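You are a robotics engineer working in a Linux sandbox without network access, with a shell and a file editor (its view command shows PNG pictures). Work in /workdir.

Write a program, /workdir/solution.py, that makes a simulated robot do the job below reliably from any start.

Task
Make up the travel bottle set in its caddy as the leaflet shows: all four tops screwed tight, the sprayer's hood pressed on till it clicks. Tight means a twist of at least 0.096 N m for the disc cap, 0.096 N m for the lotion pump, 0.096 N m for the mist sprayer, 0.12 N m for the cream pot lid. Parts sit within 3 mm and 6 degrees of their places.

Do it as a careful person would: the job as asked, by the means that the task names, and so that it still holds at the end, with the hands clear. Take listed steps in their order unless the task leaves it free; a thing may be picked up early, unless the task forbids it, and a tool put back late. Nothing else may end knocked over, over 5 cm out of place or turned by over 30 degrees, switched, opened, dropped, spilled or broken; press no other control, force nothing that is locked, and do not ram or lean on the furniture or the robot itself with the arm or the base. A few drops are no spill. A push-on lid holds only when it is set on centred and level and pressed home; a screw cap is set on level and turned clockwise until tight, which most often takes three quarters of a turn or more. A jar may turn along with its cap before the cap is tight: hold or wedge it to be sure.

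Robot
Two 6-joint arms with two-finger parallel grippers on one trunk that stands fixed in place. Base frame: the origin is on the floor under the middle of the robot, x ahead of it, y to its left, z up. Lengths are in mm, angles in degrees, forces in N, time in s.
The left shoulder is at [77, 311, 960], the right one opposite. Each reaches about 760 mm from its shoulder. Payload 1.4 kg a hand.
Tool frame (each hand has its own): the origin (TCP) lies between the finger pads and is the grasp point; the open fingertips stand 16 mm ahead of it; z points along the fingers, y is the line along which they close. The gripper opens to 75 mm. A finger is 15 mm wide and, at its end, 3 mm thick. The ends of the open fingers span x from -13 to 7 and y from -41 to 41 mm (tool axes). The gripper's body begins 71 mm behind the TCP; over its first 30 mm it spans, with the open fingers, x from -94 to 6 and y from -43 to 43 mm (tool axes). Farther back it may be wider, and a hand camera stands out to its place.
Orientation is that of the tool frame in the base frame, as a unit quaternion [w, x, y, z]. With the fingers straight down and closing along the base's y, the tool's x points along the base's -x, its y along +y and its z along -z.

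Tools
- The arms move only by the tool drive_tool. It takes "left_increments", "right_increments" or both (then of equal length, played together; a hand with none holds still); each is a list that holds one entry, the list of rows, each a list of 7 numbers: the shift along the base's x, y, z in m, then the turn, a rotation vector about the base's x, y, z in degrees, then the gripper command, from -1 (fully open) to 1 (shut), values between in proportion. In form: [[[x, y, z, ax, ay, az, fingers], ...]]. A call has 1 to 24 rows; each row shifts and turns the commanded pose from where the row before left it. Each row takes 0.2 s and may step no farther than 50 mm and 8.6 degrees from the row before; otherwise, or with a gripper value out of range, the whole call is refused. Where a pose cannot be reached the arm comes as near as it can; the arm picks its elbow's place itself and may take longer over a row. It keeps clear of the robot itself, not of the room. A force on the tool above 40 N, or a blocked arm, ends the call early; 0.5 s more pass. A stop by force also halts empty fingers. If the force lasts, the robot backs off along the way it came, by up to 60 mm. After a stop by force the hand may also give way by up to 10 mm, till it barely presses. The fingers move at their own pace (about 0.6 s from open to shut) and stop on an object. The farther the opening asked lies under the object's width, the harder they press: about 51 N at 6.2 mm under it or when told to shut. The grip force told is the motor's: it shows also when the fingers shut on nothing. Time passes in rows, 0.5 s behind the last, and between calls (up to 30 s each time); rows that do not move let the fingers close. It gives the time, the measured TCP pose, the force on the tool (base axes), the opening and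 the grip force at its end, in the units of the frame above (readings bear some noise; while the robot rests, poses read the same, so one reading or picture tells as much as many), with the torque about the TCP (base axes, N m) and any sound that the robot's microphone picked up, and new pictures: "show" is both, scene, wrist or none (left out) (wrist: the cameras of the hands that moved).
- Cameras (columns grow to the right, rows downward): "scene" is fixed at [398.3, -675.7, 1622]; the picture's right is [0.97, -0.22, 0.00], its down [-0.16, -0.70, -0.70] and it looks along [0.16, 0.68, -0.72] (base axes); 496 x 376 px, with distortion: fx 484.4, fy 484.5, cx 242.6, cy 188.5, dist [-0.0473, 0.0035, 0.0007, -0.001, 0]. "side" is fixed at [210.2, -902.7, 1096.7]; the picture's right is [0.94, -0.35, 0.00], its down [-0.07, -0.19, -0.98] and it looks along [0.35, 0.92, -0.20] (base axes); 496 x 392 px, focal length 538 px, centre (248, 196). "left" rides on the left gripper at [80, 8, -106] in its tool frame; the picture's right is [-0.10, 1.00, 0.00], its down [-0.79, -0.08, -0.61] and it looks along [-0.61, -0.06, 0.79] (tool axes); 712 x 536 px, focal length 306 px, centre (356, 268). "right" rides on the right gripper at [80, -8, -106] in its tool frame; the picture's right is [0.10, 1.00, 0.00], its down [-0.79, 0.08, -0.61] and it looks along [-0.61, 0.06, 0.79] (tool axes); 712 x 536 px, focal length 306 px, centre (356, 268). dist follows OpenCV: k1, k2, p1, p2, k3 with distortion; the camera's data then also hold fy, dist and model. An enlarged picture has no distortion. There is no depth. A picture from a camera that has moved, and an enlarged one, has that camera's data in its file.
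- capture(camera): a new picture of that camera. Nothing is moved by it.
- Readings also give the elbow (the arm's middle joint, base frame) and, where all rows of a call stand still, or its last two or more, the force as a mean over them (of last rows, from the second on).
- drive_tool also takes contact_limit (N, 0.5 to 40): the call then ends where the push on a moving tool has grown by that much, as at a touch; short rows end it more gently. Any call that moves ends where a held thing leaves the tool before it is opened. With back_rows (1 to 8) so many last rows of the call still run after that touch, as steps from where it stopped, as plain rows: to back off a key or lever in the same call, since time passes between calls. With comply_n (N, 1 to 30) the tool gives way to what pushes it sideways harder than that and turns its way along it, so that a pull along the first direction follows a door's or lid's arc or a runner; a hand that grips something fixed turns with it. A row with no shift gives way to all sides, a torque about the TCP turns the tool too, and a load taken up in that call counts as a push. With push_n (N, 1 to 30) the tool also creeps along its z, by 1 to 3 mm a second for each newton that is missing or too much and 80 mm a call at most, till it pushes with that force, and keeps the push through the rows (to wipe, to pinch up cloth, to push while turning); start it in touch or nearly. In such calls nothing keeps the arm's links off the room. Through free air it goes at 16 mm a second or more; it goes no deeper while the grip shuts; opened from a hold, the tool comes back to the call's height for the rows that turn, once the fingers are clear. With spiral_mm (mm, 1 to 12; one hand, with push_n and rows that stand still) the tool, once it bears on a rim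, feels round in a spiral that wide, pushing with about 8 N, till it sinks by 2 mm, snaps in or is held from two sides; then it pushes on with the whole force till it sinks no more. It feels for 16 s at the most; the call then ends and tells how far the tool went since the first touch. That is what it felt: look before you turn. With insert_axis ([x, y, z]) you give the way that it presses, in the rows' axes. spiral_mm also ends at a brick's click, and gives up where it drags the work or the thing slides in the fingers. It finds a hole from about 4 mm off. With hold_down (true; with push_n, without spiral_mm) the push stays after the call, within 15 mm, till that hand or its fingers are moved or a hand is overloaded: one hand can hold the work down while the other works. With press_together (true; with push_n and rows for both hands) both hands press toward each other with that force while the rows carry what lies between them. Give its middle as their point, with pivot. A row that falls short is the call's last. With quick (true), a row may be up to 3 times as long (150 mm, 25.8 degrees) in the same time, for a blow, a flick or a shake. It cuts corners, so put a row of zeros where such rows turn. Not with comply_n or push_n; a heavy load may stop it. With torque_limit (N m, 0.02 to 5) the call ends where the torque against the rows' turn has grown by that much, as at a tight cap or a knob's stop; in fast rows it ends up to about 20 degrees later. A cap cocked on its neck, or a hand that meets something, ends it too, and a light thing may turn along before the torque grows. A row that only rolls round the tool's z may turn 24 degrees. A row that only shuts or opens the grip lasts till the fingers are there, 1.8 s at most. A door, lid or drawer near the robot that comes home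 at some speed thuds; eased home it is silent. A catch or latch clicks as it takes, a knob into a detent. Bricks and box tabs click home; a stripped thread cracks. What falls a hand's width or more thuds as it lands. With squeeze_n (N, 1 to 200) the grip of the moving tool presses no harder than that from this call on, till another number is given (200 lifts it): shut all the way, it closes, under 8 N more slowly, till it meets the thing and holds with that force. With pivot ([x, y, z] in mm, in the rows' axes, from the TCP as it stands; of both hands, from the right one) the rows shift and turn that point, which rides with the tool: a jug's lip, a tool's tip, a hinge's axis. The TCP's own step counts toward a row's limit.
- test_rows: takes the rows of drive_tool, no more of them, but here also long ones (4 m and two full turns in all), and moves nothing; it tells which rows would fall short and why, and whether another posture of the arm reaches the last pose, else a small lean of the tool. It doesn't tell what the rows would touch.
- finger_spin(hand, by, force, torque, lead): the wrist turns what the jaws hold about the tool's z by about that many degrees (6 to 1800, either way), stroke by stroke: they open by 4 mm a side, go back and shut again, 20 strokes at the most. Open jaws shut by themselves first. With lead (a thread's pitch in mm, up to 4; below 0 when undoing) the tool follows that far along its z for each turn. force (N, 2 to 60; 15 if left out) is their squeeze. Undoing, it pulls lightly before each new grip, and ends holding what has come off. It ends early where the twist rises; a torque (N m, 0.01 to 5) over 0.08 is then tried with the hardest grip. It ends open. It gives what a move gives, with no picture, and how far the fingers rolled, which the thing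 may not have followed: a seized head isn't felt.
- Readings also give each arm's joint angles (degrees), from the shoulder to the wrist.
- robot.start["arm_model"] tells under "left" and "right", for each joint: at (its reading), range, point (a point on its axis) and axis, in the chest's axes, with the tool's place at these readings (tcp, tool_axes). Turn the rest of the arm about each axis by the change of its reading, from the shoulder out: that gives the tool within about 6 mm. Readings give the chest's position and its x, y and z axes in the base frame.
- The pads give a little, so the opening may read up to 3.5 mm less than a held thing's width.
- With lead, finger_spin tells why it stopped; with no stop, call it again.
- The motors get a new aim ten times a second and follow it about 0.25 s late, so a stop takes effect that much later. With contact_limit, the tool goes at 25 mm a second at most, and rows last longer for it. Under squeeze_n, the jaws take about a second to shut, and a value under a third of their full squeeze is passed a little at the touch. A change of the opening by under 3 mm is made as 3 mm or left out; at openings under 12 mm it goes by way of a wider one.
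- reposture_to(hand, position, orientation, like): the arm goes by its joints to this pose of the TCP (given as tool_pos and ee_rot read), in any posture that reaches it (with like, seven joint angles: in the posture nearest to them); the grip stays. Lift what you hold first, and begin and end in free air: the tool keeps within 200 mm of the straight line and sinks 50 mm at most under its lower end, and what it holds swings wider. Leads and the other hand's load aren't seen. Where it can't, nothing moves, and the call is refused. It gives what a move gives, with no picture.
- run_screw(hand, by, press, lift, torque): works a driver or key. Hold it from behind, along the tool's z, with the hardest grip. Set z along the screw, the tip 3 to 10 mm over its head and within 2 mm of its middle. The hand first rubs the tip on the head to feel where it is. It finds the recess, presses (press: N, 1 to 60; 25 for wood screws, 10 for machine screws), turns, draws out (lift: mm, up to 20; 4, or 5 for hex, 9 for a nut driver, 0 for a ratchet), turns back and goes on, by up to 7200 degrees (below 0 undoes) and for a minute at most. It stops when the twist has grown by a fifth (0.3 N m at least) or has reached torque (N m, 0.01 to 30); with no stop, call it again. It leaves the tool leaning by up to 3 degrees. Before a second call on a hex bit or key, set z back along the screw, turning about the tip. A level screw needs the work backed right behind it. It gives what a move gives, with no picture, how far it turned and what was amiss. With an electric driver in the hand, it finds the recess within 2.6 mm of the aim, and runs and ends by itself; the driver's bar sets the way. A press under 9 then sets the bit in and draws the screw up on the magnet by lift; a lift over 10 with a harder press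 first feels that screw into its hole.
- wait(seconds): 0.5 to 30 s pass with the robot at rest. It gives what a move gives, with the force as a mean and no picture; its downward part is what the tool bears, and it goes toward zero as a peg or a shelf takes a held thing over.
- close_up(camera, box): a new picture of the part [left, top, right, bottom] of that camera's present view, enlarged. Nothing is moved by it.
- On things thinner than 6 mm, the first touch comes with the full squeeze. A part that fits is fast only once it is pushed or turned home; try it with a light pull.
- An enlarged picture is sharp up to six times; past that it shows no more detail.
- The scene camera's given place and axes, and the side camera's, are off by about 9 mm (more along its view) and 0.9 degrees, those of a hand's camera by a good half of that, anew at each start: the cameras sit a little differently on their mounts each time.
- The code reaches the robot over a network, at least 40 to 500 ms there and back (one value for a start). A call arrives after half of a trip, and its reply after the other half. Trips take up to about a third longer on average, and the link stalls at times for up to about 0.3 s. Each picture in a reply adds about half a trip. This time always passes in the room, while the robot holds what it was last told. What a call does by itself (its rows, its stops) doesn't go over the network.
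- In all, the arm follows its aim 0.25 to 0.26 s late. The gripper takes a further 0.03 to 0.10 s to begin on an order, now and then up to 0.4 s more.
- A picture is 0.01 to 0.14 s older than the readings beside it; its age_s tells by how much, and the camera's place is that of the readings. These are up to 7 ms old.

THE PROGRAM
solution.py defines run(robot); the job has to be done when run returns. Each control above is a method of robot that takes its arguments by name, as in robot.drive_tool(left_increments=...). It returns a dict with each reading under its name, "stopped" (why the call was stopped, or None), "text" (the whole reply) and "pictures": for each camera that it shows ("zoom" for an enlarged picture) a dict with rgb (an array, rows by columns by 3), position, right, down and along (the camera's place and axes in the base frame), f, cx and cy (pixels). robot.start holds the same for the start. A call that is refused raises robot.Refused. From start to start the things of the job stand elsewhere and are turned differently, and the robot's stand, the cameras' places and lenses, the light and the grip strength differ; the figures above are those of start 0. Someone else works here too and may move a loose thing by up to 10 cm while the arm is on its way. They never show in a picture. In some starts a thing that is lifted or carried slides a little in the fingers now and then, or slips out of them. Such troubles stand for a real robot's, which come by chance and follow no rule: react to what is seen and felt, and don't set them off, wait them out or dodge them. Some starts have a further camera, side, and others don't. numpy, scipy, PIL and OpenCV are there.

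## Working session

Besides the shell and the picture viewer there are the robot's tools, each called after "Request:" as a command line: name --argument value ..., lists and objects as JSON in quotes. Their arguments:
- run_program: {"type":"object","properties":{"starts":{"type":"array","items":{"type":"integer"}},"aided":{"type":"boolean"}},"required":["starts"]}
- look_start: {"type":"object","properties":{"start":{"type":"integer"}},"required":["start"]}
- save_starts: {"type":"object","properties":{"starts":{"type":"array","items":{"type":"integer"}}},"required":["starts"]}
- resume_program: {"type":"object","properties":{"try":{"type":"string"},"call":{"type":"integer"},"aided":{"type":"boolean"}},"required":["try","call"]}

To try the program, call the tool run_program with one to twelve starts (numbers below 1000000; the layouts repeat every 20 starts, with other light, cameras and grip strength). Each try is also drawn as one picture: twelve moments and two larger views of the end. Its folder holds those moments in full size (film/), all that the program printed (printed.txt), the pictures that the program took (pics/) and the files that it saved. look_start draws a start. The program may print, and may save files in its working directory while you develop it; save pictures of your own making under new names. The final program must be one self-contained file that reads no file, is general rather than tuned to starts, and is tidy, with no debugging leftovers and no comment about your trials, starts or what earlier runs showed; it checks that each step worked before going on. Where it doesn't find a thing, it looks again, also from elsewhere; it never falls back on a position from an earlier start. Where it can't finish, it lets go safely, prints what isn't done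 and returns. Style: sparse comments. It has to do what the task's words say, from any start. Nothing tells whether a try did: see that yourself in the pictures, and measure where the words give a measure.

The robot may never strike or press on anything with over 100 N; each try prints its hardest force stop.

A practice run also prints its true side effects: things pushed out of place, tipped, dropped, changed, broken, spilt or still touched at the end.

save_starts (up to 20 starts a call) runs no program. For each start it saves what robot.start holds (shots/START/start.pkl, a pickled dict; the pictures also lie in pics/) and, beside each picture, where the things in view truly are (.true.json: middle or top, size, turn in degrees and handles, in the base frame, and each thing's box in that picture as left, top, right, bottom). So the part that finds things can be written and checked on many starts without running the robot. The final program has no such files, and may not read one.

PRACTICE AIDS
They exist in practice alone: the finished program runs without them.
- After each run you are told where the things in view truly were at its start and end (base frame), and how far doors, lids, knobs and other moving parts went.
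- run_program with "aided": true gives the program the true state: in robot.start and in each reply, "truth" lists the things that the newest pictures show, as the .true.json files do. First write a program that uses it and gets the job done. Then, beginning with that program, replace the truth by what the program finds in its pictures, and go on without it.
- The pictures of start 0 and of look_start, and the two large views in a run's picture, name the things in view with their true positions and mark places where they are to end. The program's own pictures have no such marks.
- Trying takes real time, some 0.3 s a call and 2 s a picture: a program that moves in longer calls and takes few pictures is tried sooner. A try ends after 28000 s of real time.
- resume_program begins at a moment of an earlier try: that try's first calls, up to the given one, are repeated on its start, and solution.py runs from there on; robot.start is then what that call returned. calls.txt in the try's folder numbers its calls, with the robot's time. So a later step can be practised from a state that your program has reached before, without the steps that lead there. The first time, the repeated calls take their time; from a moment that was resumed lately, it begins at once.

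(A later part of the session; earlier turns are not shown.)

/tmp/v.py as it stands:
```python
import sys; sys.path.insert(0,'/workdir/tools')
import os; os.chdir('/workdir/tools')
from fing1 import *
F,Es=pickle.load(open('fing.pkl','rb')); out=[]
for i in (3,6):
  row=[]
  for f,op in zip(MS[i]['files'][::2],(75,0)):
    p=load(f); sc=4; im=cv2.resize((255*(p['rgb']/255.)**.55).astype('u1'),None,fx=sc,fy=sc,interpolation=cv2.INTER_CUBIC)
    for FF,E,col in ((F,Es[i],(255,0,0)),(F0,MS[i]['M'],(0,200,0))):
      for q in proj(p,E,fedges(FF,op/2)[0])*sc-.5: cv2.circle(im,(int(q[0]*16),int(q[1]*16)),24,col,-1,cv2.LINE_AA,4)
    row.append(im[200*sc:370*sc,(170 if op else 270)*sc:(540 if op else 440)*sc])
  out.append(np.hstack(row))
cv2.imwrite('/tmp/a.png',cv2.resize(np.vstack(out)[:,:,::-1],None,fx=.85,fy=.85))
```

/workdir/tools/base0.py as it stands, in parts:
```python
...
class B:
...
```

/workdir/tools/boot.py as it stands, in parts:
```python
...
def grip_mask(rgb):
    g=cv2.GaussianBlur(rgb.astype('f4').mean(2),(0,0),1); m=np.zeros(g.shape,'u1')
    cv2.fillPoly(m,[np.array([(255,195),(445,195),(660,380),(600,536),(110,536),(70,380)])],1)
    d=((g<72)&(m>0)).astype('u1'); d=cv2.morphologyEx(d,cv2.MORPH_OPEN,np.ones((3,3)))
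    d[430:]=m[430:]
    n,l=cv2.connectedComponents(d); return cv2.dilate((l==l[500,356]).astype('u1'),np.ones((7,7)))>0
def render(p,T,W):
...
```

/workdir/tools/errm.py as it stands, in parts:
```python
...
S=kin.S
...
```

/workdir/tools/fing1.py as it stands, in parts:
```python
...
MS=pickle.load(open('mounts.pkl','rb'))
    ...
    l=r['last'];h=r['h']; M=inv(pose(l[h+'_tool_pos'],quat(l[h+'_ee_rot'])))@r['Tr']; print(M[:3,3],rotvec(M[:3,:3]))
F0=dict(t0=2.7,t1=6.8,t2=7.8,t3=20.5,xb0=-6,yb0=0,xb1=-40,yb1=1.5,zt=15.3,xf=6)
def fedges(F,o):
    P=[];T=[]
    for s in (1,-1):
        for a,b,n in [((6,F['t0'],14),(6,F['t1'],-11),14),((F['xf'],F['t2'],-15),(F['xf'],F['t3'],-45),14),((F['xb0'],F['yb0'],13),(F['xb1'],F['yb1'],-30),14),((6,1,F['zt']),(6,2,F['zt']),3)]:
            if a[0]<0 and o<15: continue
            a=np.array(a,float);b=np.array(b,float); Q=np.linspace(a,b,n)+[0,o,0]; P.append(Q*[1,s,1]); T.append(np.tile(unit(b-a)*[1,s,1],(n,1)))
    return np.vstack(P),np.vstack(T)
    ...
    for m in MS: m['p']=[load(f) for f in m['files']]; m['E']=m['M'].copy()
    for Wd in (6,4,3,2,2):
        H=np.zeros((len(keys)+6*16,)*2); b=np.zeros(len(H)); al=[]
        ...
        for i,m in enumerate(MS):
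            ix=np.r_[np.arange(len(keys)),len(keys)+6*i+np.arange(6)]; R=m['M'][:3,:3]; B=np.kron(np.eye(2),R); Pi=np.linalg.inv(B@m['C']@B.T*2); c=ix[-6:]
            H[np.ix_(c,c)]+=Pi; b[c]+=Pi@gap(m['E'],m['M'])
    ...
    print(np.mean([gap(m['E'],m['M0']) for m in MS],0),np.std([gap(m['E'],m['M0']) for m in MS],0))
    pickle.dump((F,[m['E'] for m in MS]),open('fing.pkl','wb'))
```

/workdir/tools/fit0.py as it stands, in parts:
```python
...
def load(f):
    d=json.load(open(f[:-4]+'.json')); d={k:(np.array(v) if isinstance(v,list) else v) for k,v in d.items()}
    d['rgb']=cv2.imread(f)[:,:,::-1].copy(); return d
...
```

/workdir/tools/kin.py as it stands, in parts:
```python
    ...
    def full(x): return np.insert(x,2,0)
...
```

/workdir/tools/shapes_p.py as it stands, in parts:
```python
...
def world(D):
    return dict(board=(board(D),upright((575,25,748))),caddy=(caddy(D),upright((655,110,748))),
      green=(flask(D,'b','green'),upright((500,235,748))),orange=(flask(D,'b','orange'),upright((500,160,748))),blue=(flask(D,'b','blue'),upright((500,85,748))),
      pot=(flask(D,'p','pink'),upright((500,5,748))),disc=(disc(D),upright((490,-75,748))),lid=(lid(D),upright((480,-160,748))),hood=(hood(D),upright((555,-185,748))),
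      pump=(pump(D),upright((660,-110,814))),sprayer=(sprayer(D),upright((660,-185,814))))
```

View /tmp/a.png

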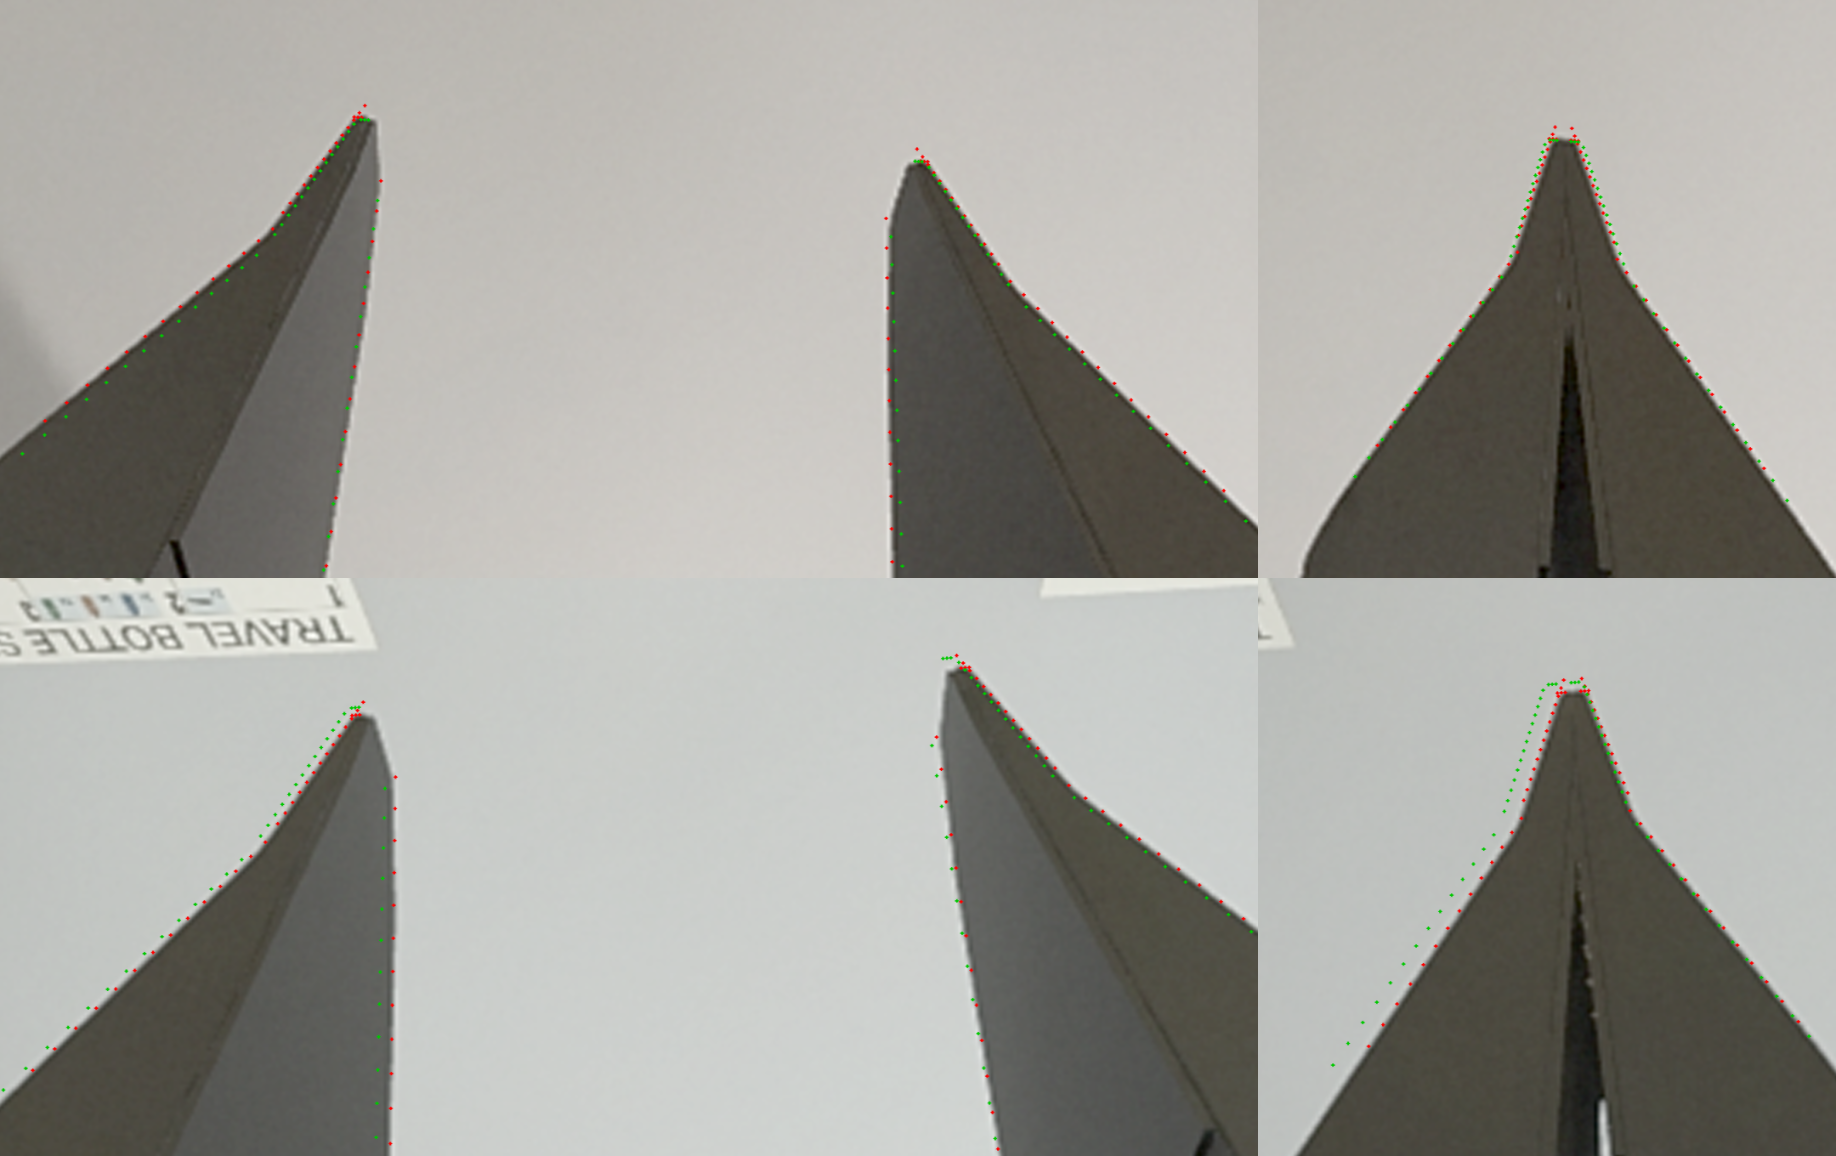

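```bash
cd /workdir/tools; python - <<'E'
s=open('fing1.py').read()
s=s.replace("F0=dict(t0=2.7,t1=6.8,t2=7.8,t3=20.5,xb0=-6,yb0=0,xb1=-40,yb1=1.5,zt=15.3,xf=6)","F0=dict(t0=2.,t1=6.3,t2=7.8,t3=20.5,xb0=-6,yb0=0,xb1=-40,yb1=1.5,xf=6)")
s=s.replace("((6,1,F['zt']),(6,2,F['zt']),3)","((6,.3,15.3),(6,1.5,15.3),8)").replace("(6,F['t1'],-11)","(6,F['t1'],-9)").replace("F['t2'],-15","F['t2'],-14")
s=s.replace("Pi=np.linalg.inv(B@m['C']@B.T*2)","Pi=np.linalg.inv(B@(m['C']+np.diag([4,4,4,.01,.01,.01]))@B.T)").replace("(6,4,3,2,2)","(8,6,5,4,3,2,2)")
s=s.replace("    pickle.dump((F","    for k in (0,1): print(np.mean([gap(m['E'],m['M']) for m in MS[k::2]],0),np.std([gap(m['E'],m['M']) for m in MS[k::2]],0))\n    pickle.dump((F")
open('fing1.py','w').write(s)
E
python fing1.py | tail -22 | cut -c1-200; python /tmp/v.py >/dev/null
```

```text
3 0.33 {'t0': 1.99, 't1': 6.08, 't2': 7.3, 't3': 20.26, 'xb0': -9.93, 'yb0': -0.56, 'xb1': -48.44, 'yb1': 1.63, 'xf': 6.4}
2 0.31 {'t0': 1.98, 't1': 6.06, 't2': 7.28, 't3': 20.23, 'xb0': -9.81, 'yb0': -0.58, 'xb1': -48.24, 'yb1': 1.6, 'xf': 6.4}
2 0.28 {'t0': 1.97, 't1': 6.05, 't2': 7.27, 't3': 20.23, 'xb0': -9.77, 'yb0': -0.58, 'xb1': -48.22, 'yb1': 1.6, 'xf': 6.4}
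0 left [-1.31 -0.24  3.73 -0.05 -0.   -0.04] [-3.47 -0.07 -4.63 -0.38  0.15 -0.1 ]
0 right [-2.31 -0.3   3.3   0.14 -0.   -0.1 ] [ 0.4   0.03  0.69  0.08 -0.2  -0.3 ]
1 left [-0.82 -1.48  4.24 -0.02 -0.03 -0.7 ] [-4.43 -0.87  5.14 -0.02  0.48 -0.35]
1 right [-2.18  0.27  2.92  0.13  0.02 -0.19] [ 3.28 -1.43  1.24 -0.1  -0.   -0.03]
2 left [-2.35 -1.27  4.27 -0.07 -0.06 -0.25] [-1.51  3.17 -3.02 -0.05 -0.28 -0.36]
2 right [-1.94  1.56  2.44  0.05 -0.06  0.44] [-5.67  0.39  0.78 -0.05 -0.42  0.56]
5 left [-1.31 -1.71  4.33 -0.01  0.02 -0.32] [-3.07 -4.36  8.95  0.3  -0.35 -0.31]
5 right [-1.93  0.76  1.    0.1  -0.04 -0.05] [ 1.2  -3.51 -8.31  0.21  0.27 -0.03]
8 left [-1.17  0.01  4.59 -0.08  0.02 -0.03] [ 2.24 -1.1  -0.12  0.08  0.03 -0.15]
8 right [-2.58  1.73  2.64  0.09  0.02  0.5 ] [-0.66  0.24  8.35  0.24 -0.47  0.56]
9 left [-1.65 -1.39  4.4  -0.04  0.   -0.42] [-10.51   0.87  14.46   0.2    0.72  -0.58]
9 right [-2.33  0.07  2.12  0.08 -0.   -0.05] [ 1.73 -2.6  -5.04 -0.06  0.    0.03]
15 left [-1.54  0.01  4.43 -0.06  0.03  0.18] [-2.35 -1.24  8.23 -0.2  -0.35  0.2 ]
15 right [-1.53  0.07  1.66  0.06 -0.03 -0.12] [-0.48 -2.17 -1.39  0.26 -0.13  0.08]
16 left [-1.06 -0.05  4.32 -0.06  0.01  0.15] [-5.61  0.9   8.59  0.2  -0.23  0.27]
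16 right [-2.11  0.96  3.34  0.12  0.04  0.14] [-2.75  0.52  3.93 -0.31  0.26  0.15]
[-1.98 -0.7   2.36  0.02 -0.03 -0.02] [3.44 1.81 6.03 0.2  0.33 0.31]
[-1.4  -0.76  4.29 -0.05 -0.   -0.18] [0.43 0.71 0.23 0.02 0.03 0.28]
[-2.11  0.64  2.43  0.1  -0.01  0.07] [0.3  0.69 0.76 0.03 0.03 0.25]
```

View /tmp/a.png

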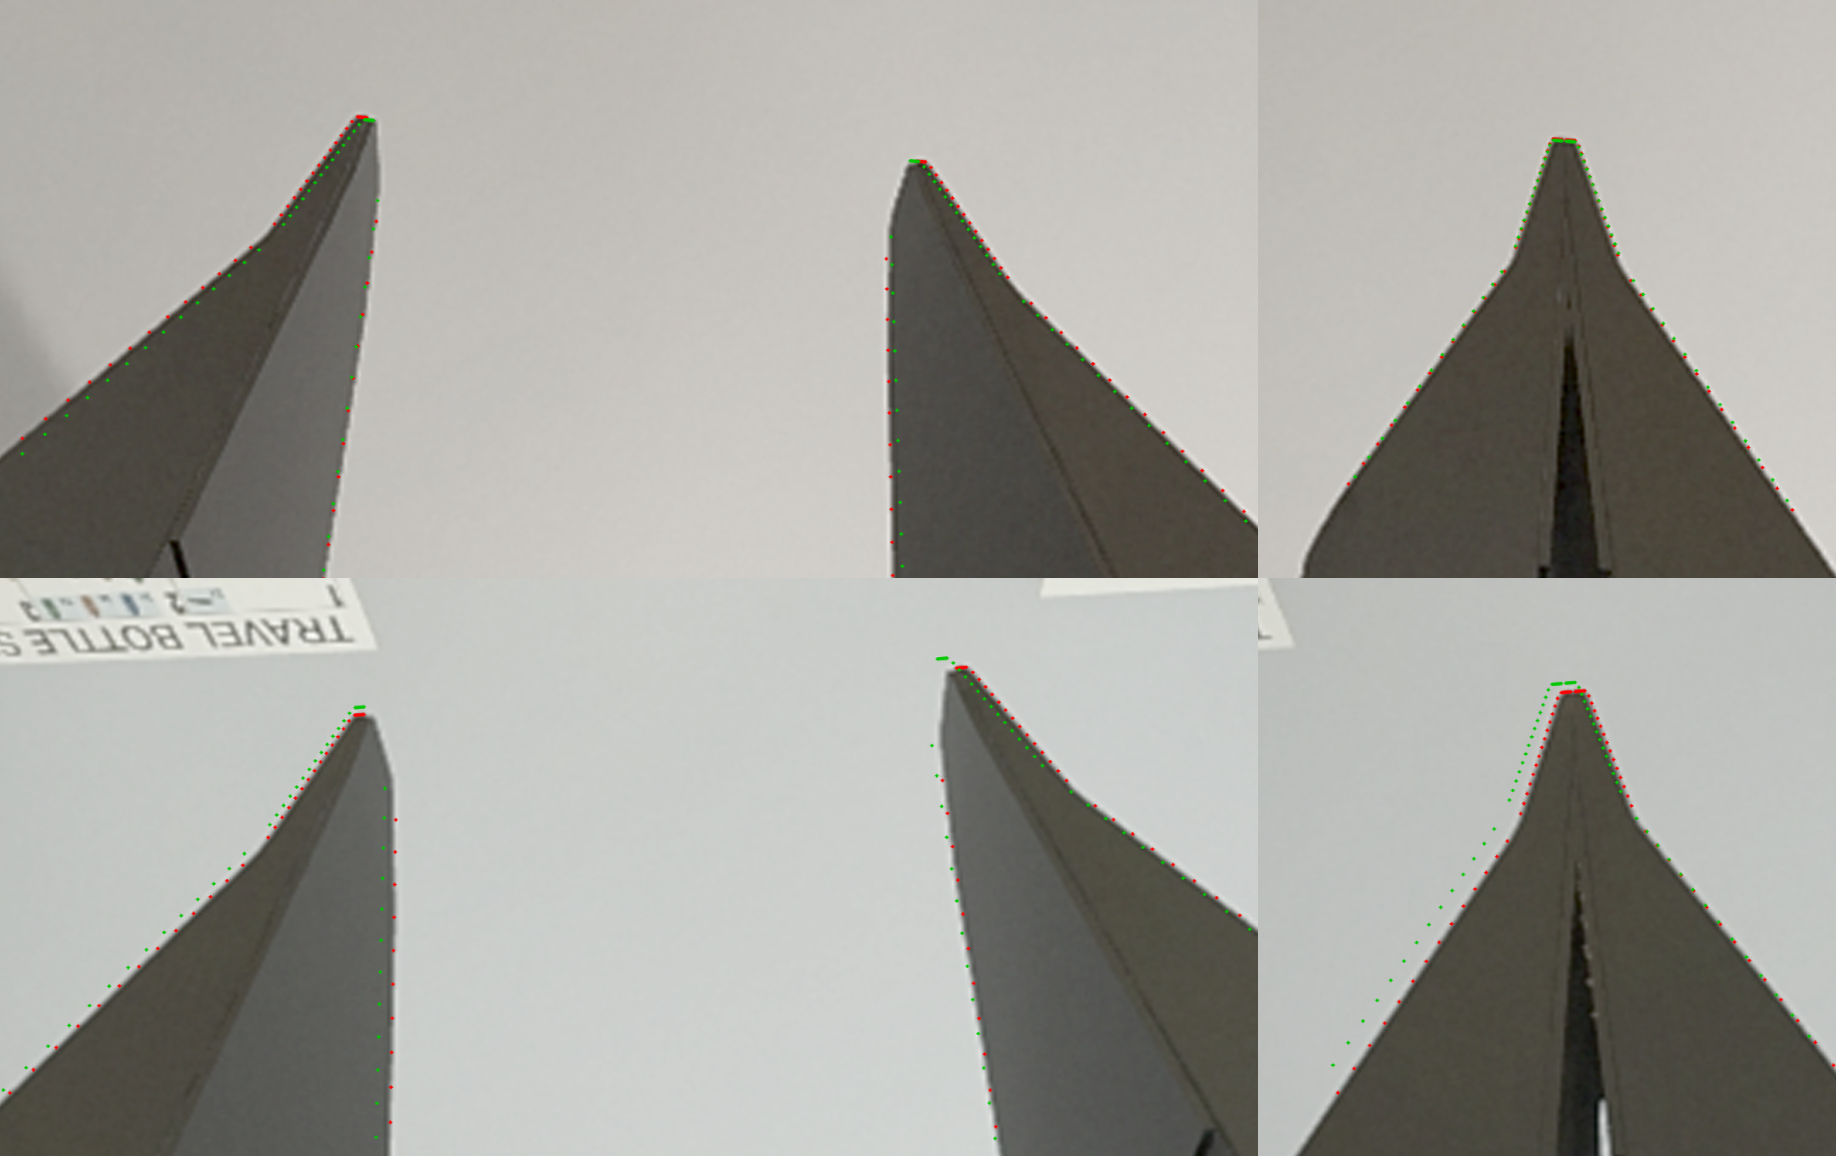

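```bash
cd /workdir/tools
cat > cols.py <<'E'
from dims import *
import warnings; warnings.simplefilter('ignore')
D=pickle.load(open('D.pkl','rb')); W=world(D); st={}
for s in '0 1 2 5 8 9 15 16'.split():
    for r in pickle.load(open('fit6_%s.pkl'%s,'rb')):
        if r['q']<.75: continue
        p=load(r['f']); lab,cols=render(p,r['T'],W); m=grip_mask(p['rgb']); m[200:,150:560]=True
        a=np.log(cv2.GaussianBlur(p['rgb'].astype('f4'),(0,0),1.2)+4); F=np.dstack([a[...,0]-a[...,1],a[...,2]-a[...,1],a.mean(2)])
        inner=(cv2.erode(lab.astype('f4'),np.ones((5,5)))==cv2.dilate(lab.astype('f4'),np.ones((5,5))))&~m
        wb=np.median(F[inner&(lab==1)],0); st.setdefault('wb'+s+r['h'],[]).append(wb[None])
        for k,c in enumerate(cols):
            v=F[inner&(lab==k)]-wb
            if k==0: c='table'
            if len(v)>10: st.setdefault(c,[]).append(v[np.random.choice(len(v),min(len(v),150))])
        g=cv2.erode(grip_mask(p['rgb']).astype('u1'),np.ones((15,15)))>0; g[370:]=False; v=F[g]-wb; st.setdefault('finger',[]).append(v[np.random.choice(len(v),150)])
st={k:np.vstack(v) for k,v in st.items()}; pickle.dump(st,open('cols.pkl','wb'))
for k,v in st.items(): print(k,*np.percentile(v,[5,25,50,75,95] if k[:2]!='wb' else [5,95],axis=0).T)
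im=np.full((900,1800,3),255,'u1'); C=dict(grey=(128,128,128),table=(200,200,0),wood=(120,70,20),green=(0,170,0),orange=(255,120,0),blue=(0,0,255),pink=(255,0,200),sky=(0,200,255),white=(190,160,220),black=(0,0,0),finger=(255,0,0))
for k,c in C.items():
    for v in st[k][np.random.choice(len(st[k]),1500)]:
        cv2.circle(im,(int(450+v[0]*300),int(400-v[1]*300)),1,c,-1); cv2.circle(im,(int(1350+(v[0]-v[1])*200),int(400-v[2]*200)),1,c,-1)
cv2.imwrite('/tmp/a.png',im[:,:,::-1])
E
python cols.py; python -c "
import kin; print(kin.S['arm_model']['left']['range'],kin.S['arm_model']['right']['range'],kin.S['arm_model']['left']['at']); print([k for k in kin.S]); print({k:v for k,v in kin.S['pictures']['scene'].items() if k!='rgb'})"
```

```text
wb0left [-0.08 -0.08] [0.   0.01] [4.43 4.7 ]
table [0.18 0.2  0.21 0.23 0.25] [-0.4  -0.38 -0.35 -0.33 -0.3 ] [0.03 0.23 0.32 0.4  0.53]
grey [-0.01 -0.01 -0.    0.01  0.02] [-0.02 -0.01 -0.    0.    0.01] [-0.34 -0.09 -0.    0.06  0.14]
white [0.04 0.05 0.05 0.07 0.11] [-0.15 -0.11 -0.09 -0.07 -0.07] [-0.19  0.2   0.45  0.66  0.74]
blue [-0.55 -0.46 -0.43 -0.35  0.04] [-0.07  0.27  0.3   0.32  0.35] [-0.79 -0.36 -0.13  0.06  0.33]
green [-0.51 -0.44 -0.4  -0.34  0.05] [-0.53 -0.48 -0.45 -0.41 -0.11] [-0.83 -0.43 -0.23 -0.05  0.46]
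orange [0.07 0.45 0.49 0.51 0.57] [-0.93 -0.79 -0.72 -0.61 -0.11] [-0.76 -0.29 -0.08  0.1   0.37]
finger [0.03 0.06 0.07 0.1  0.3 ] [-0.42 -0.18 -0.12 -0.1  -0.06] [-1.22 -1.01 -0.87 -0.69 -0.3 ]
wood [-0.02  0.28  0.31  0.35  0.46] [-0.71 -0.5  -0.45 -0.4  -0.28] [-1.05 -0.51 -0.24 -0.06  0.18]
sky [-0.22 -0.21 -0.2  -0.19 -0.17] [0.12 0.13 0.14 0.16 0.17] [-0.42 -0.12  0.06  0.37  0.49]
black [-0.44 -0.29 -0.01  0.01  0.04] [-0.44 -0.31 -0.04 -0.01  0.01] [-1.52 -1.24 -1.02 -0.24  0.09]
pink [0.05 0.23 0.41 0.43 0.47] [-0.1  -0.01  0.08  0.1   0.12] [-0.65 -0.26 -0.    0.25  0.48]
wb0right [-0.03 -0.02] [0.   0.01] [4.51 4.73]
wb1left [0.05 0.06] [-0.07 -0.07] [4.43 4.61]
wb1right [-0.01 -0.  ] [-0.01 -0.  ] [4.32 4.57]
wb2left [-0.06 -0.06] [-0.04 -0.04] [4.42 4.56]
wb2right [-0.    0.01] [-0.06 -0.05] [4.36 4.54]
wb5left [-0.07 -0.06] [0.01 0.02] [4.41 4.64]
wb5right [-0.09 -0.08] [0.03 0.03] [4.24 4.46]
wb8left [-0.06 -0.05] [-0.02 -0.01] [4.37 4.52]
wb8right [-0.  0.] [-0.04 -0.04] [4.3  4.48]
wb9left [0.01 0.01] [-0.04 -0.04] [4.32 4.5 ]
wb9right [0.05 0.06] [-0.09 -0.08] [4.2 4.4]
wb15left [-0.06 -0.06] [0.02 0.02] [4.41 4.54]
wb15right [-0.06 -0.05] [-0.02 -0.01] [4.37 4.59]
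wb16left [-0.02 -0.02] [-0.03 -0.03] [4.49 4.69]
wb16right [-0.02 -0.01] [-0.03 -0.03] [4.33 4.58]
[[-148.0, 173.0], [-88.0, 118.0], [0.0, 0.0], [2.0, 175.0], [-88.0, 88.0], [2.0, 178.0], [-118.0, 118.0]] [[-148.0, 173.0], [-88.0, 118.0], [0.0, 0.0], [2.0, 175.0], [-88.0, 88.0], [2.0, 178.0], [-118.0, 118.0]] [-33.39, 4.78, 0.0, 102.52, 72.61, 90.79, -33.34]
['stopped', 'text', 'time', 'left_tool_pos', 'left_ee_rot', 'left_contact_force', 'left_ft_torque', 'left_opening', 'left_finger_force', 'left_joint angles', 'left_elbow', 'right_tool_pos', 'right_ee_rot', 'right_contact_force', 'right_ft_torque', 'right_opening', 'right_finger_force', 'right_joint angles', 'right_elbow', 'chest position', 'chest axes', 'pictures', 'arm_model']
{'position': array([ 398.3, -675.7, 1622. ]), 'right': array([ 0.9747, -0.2234,  0.    ]), 'down': array([-0.1598, -0.6973, -0.6988]), 'along': array([ 0.1561,  0.6811, -0.7154]), 'f': 484.4, 'cx': 242.6, 'cy': 188.5, 'fy': 484.5, 'dist': array([-0.0473,  0.0035,  0.0007, -0.001 ,  0.    ]), 'model': 'radial', 'age_s': 0.048}
```

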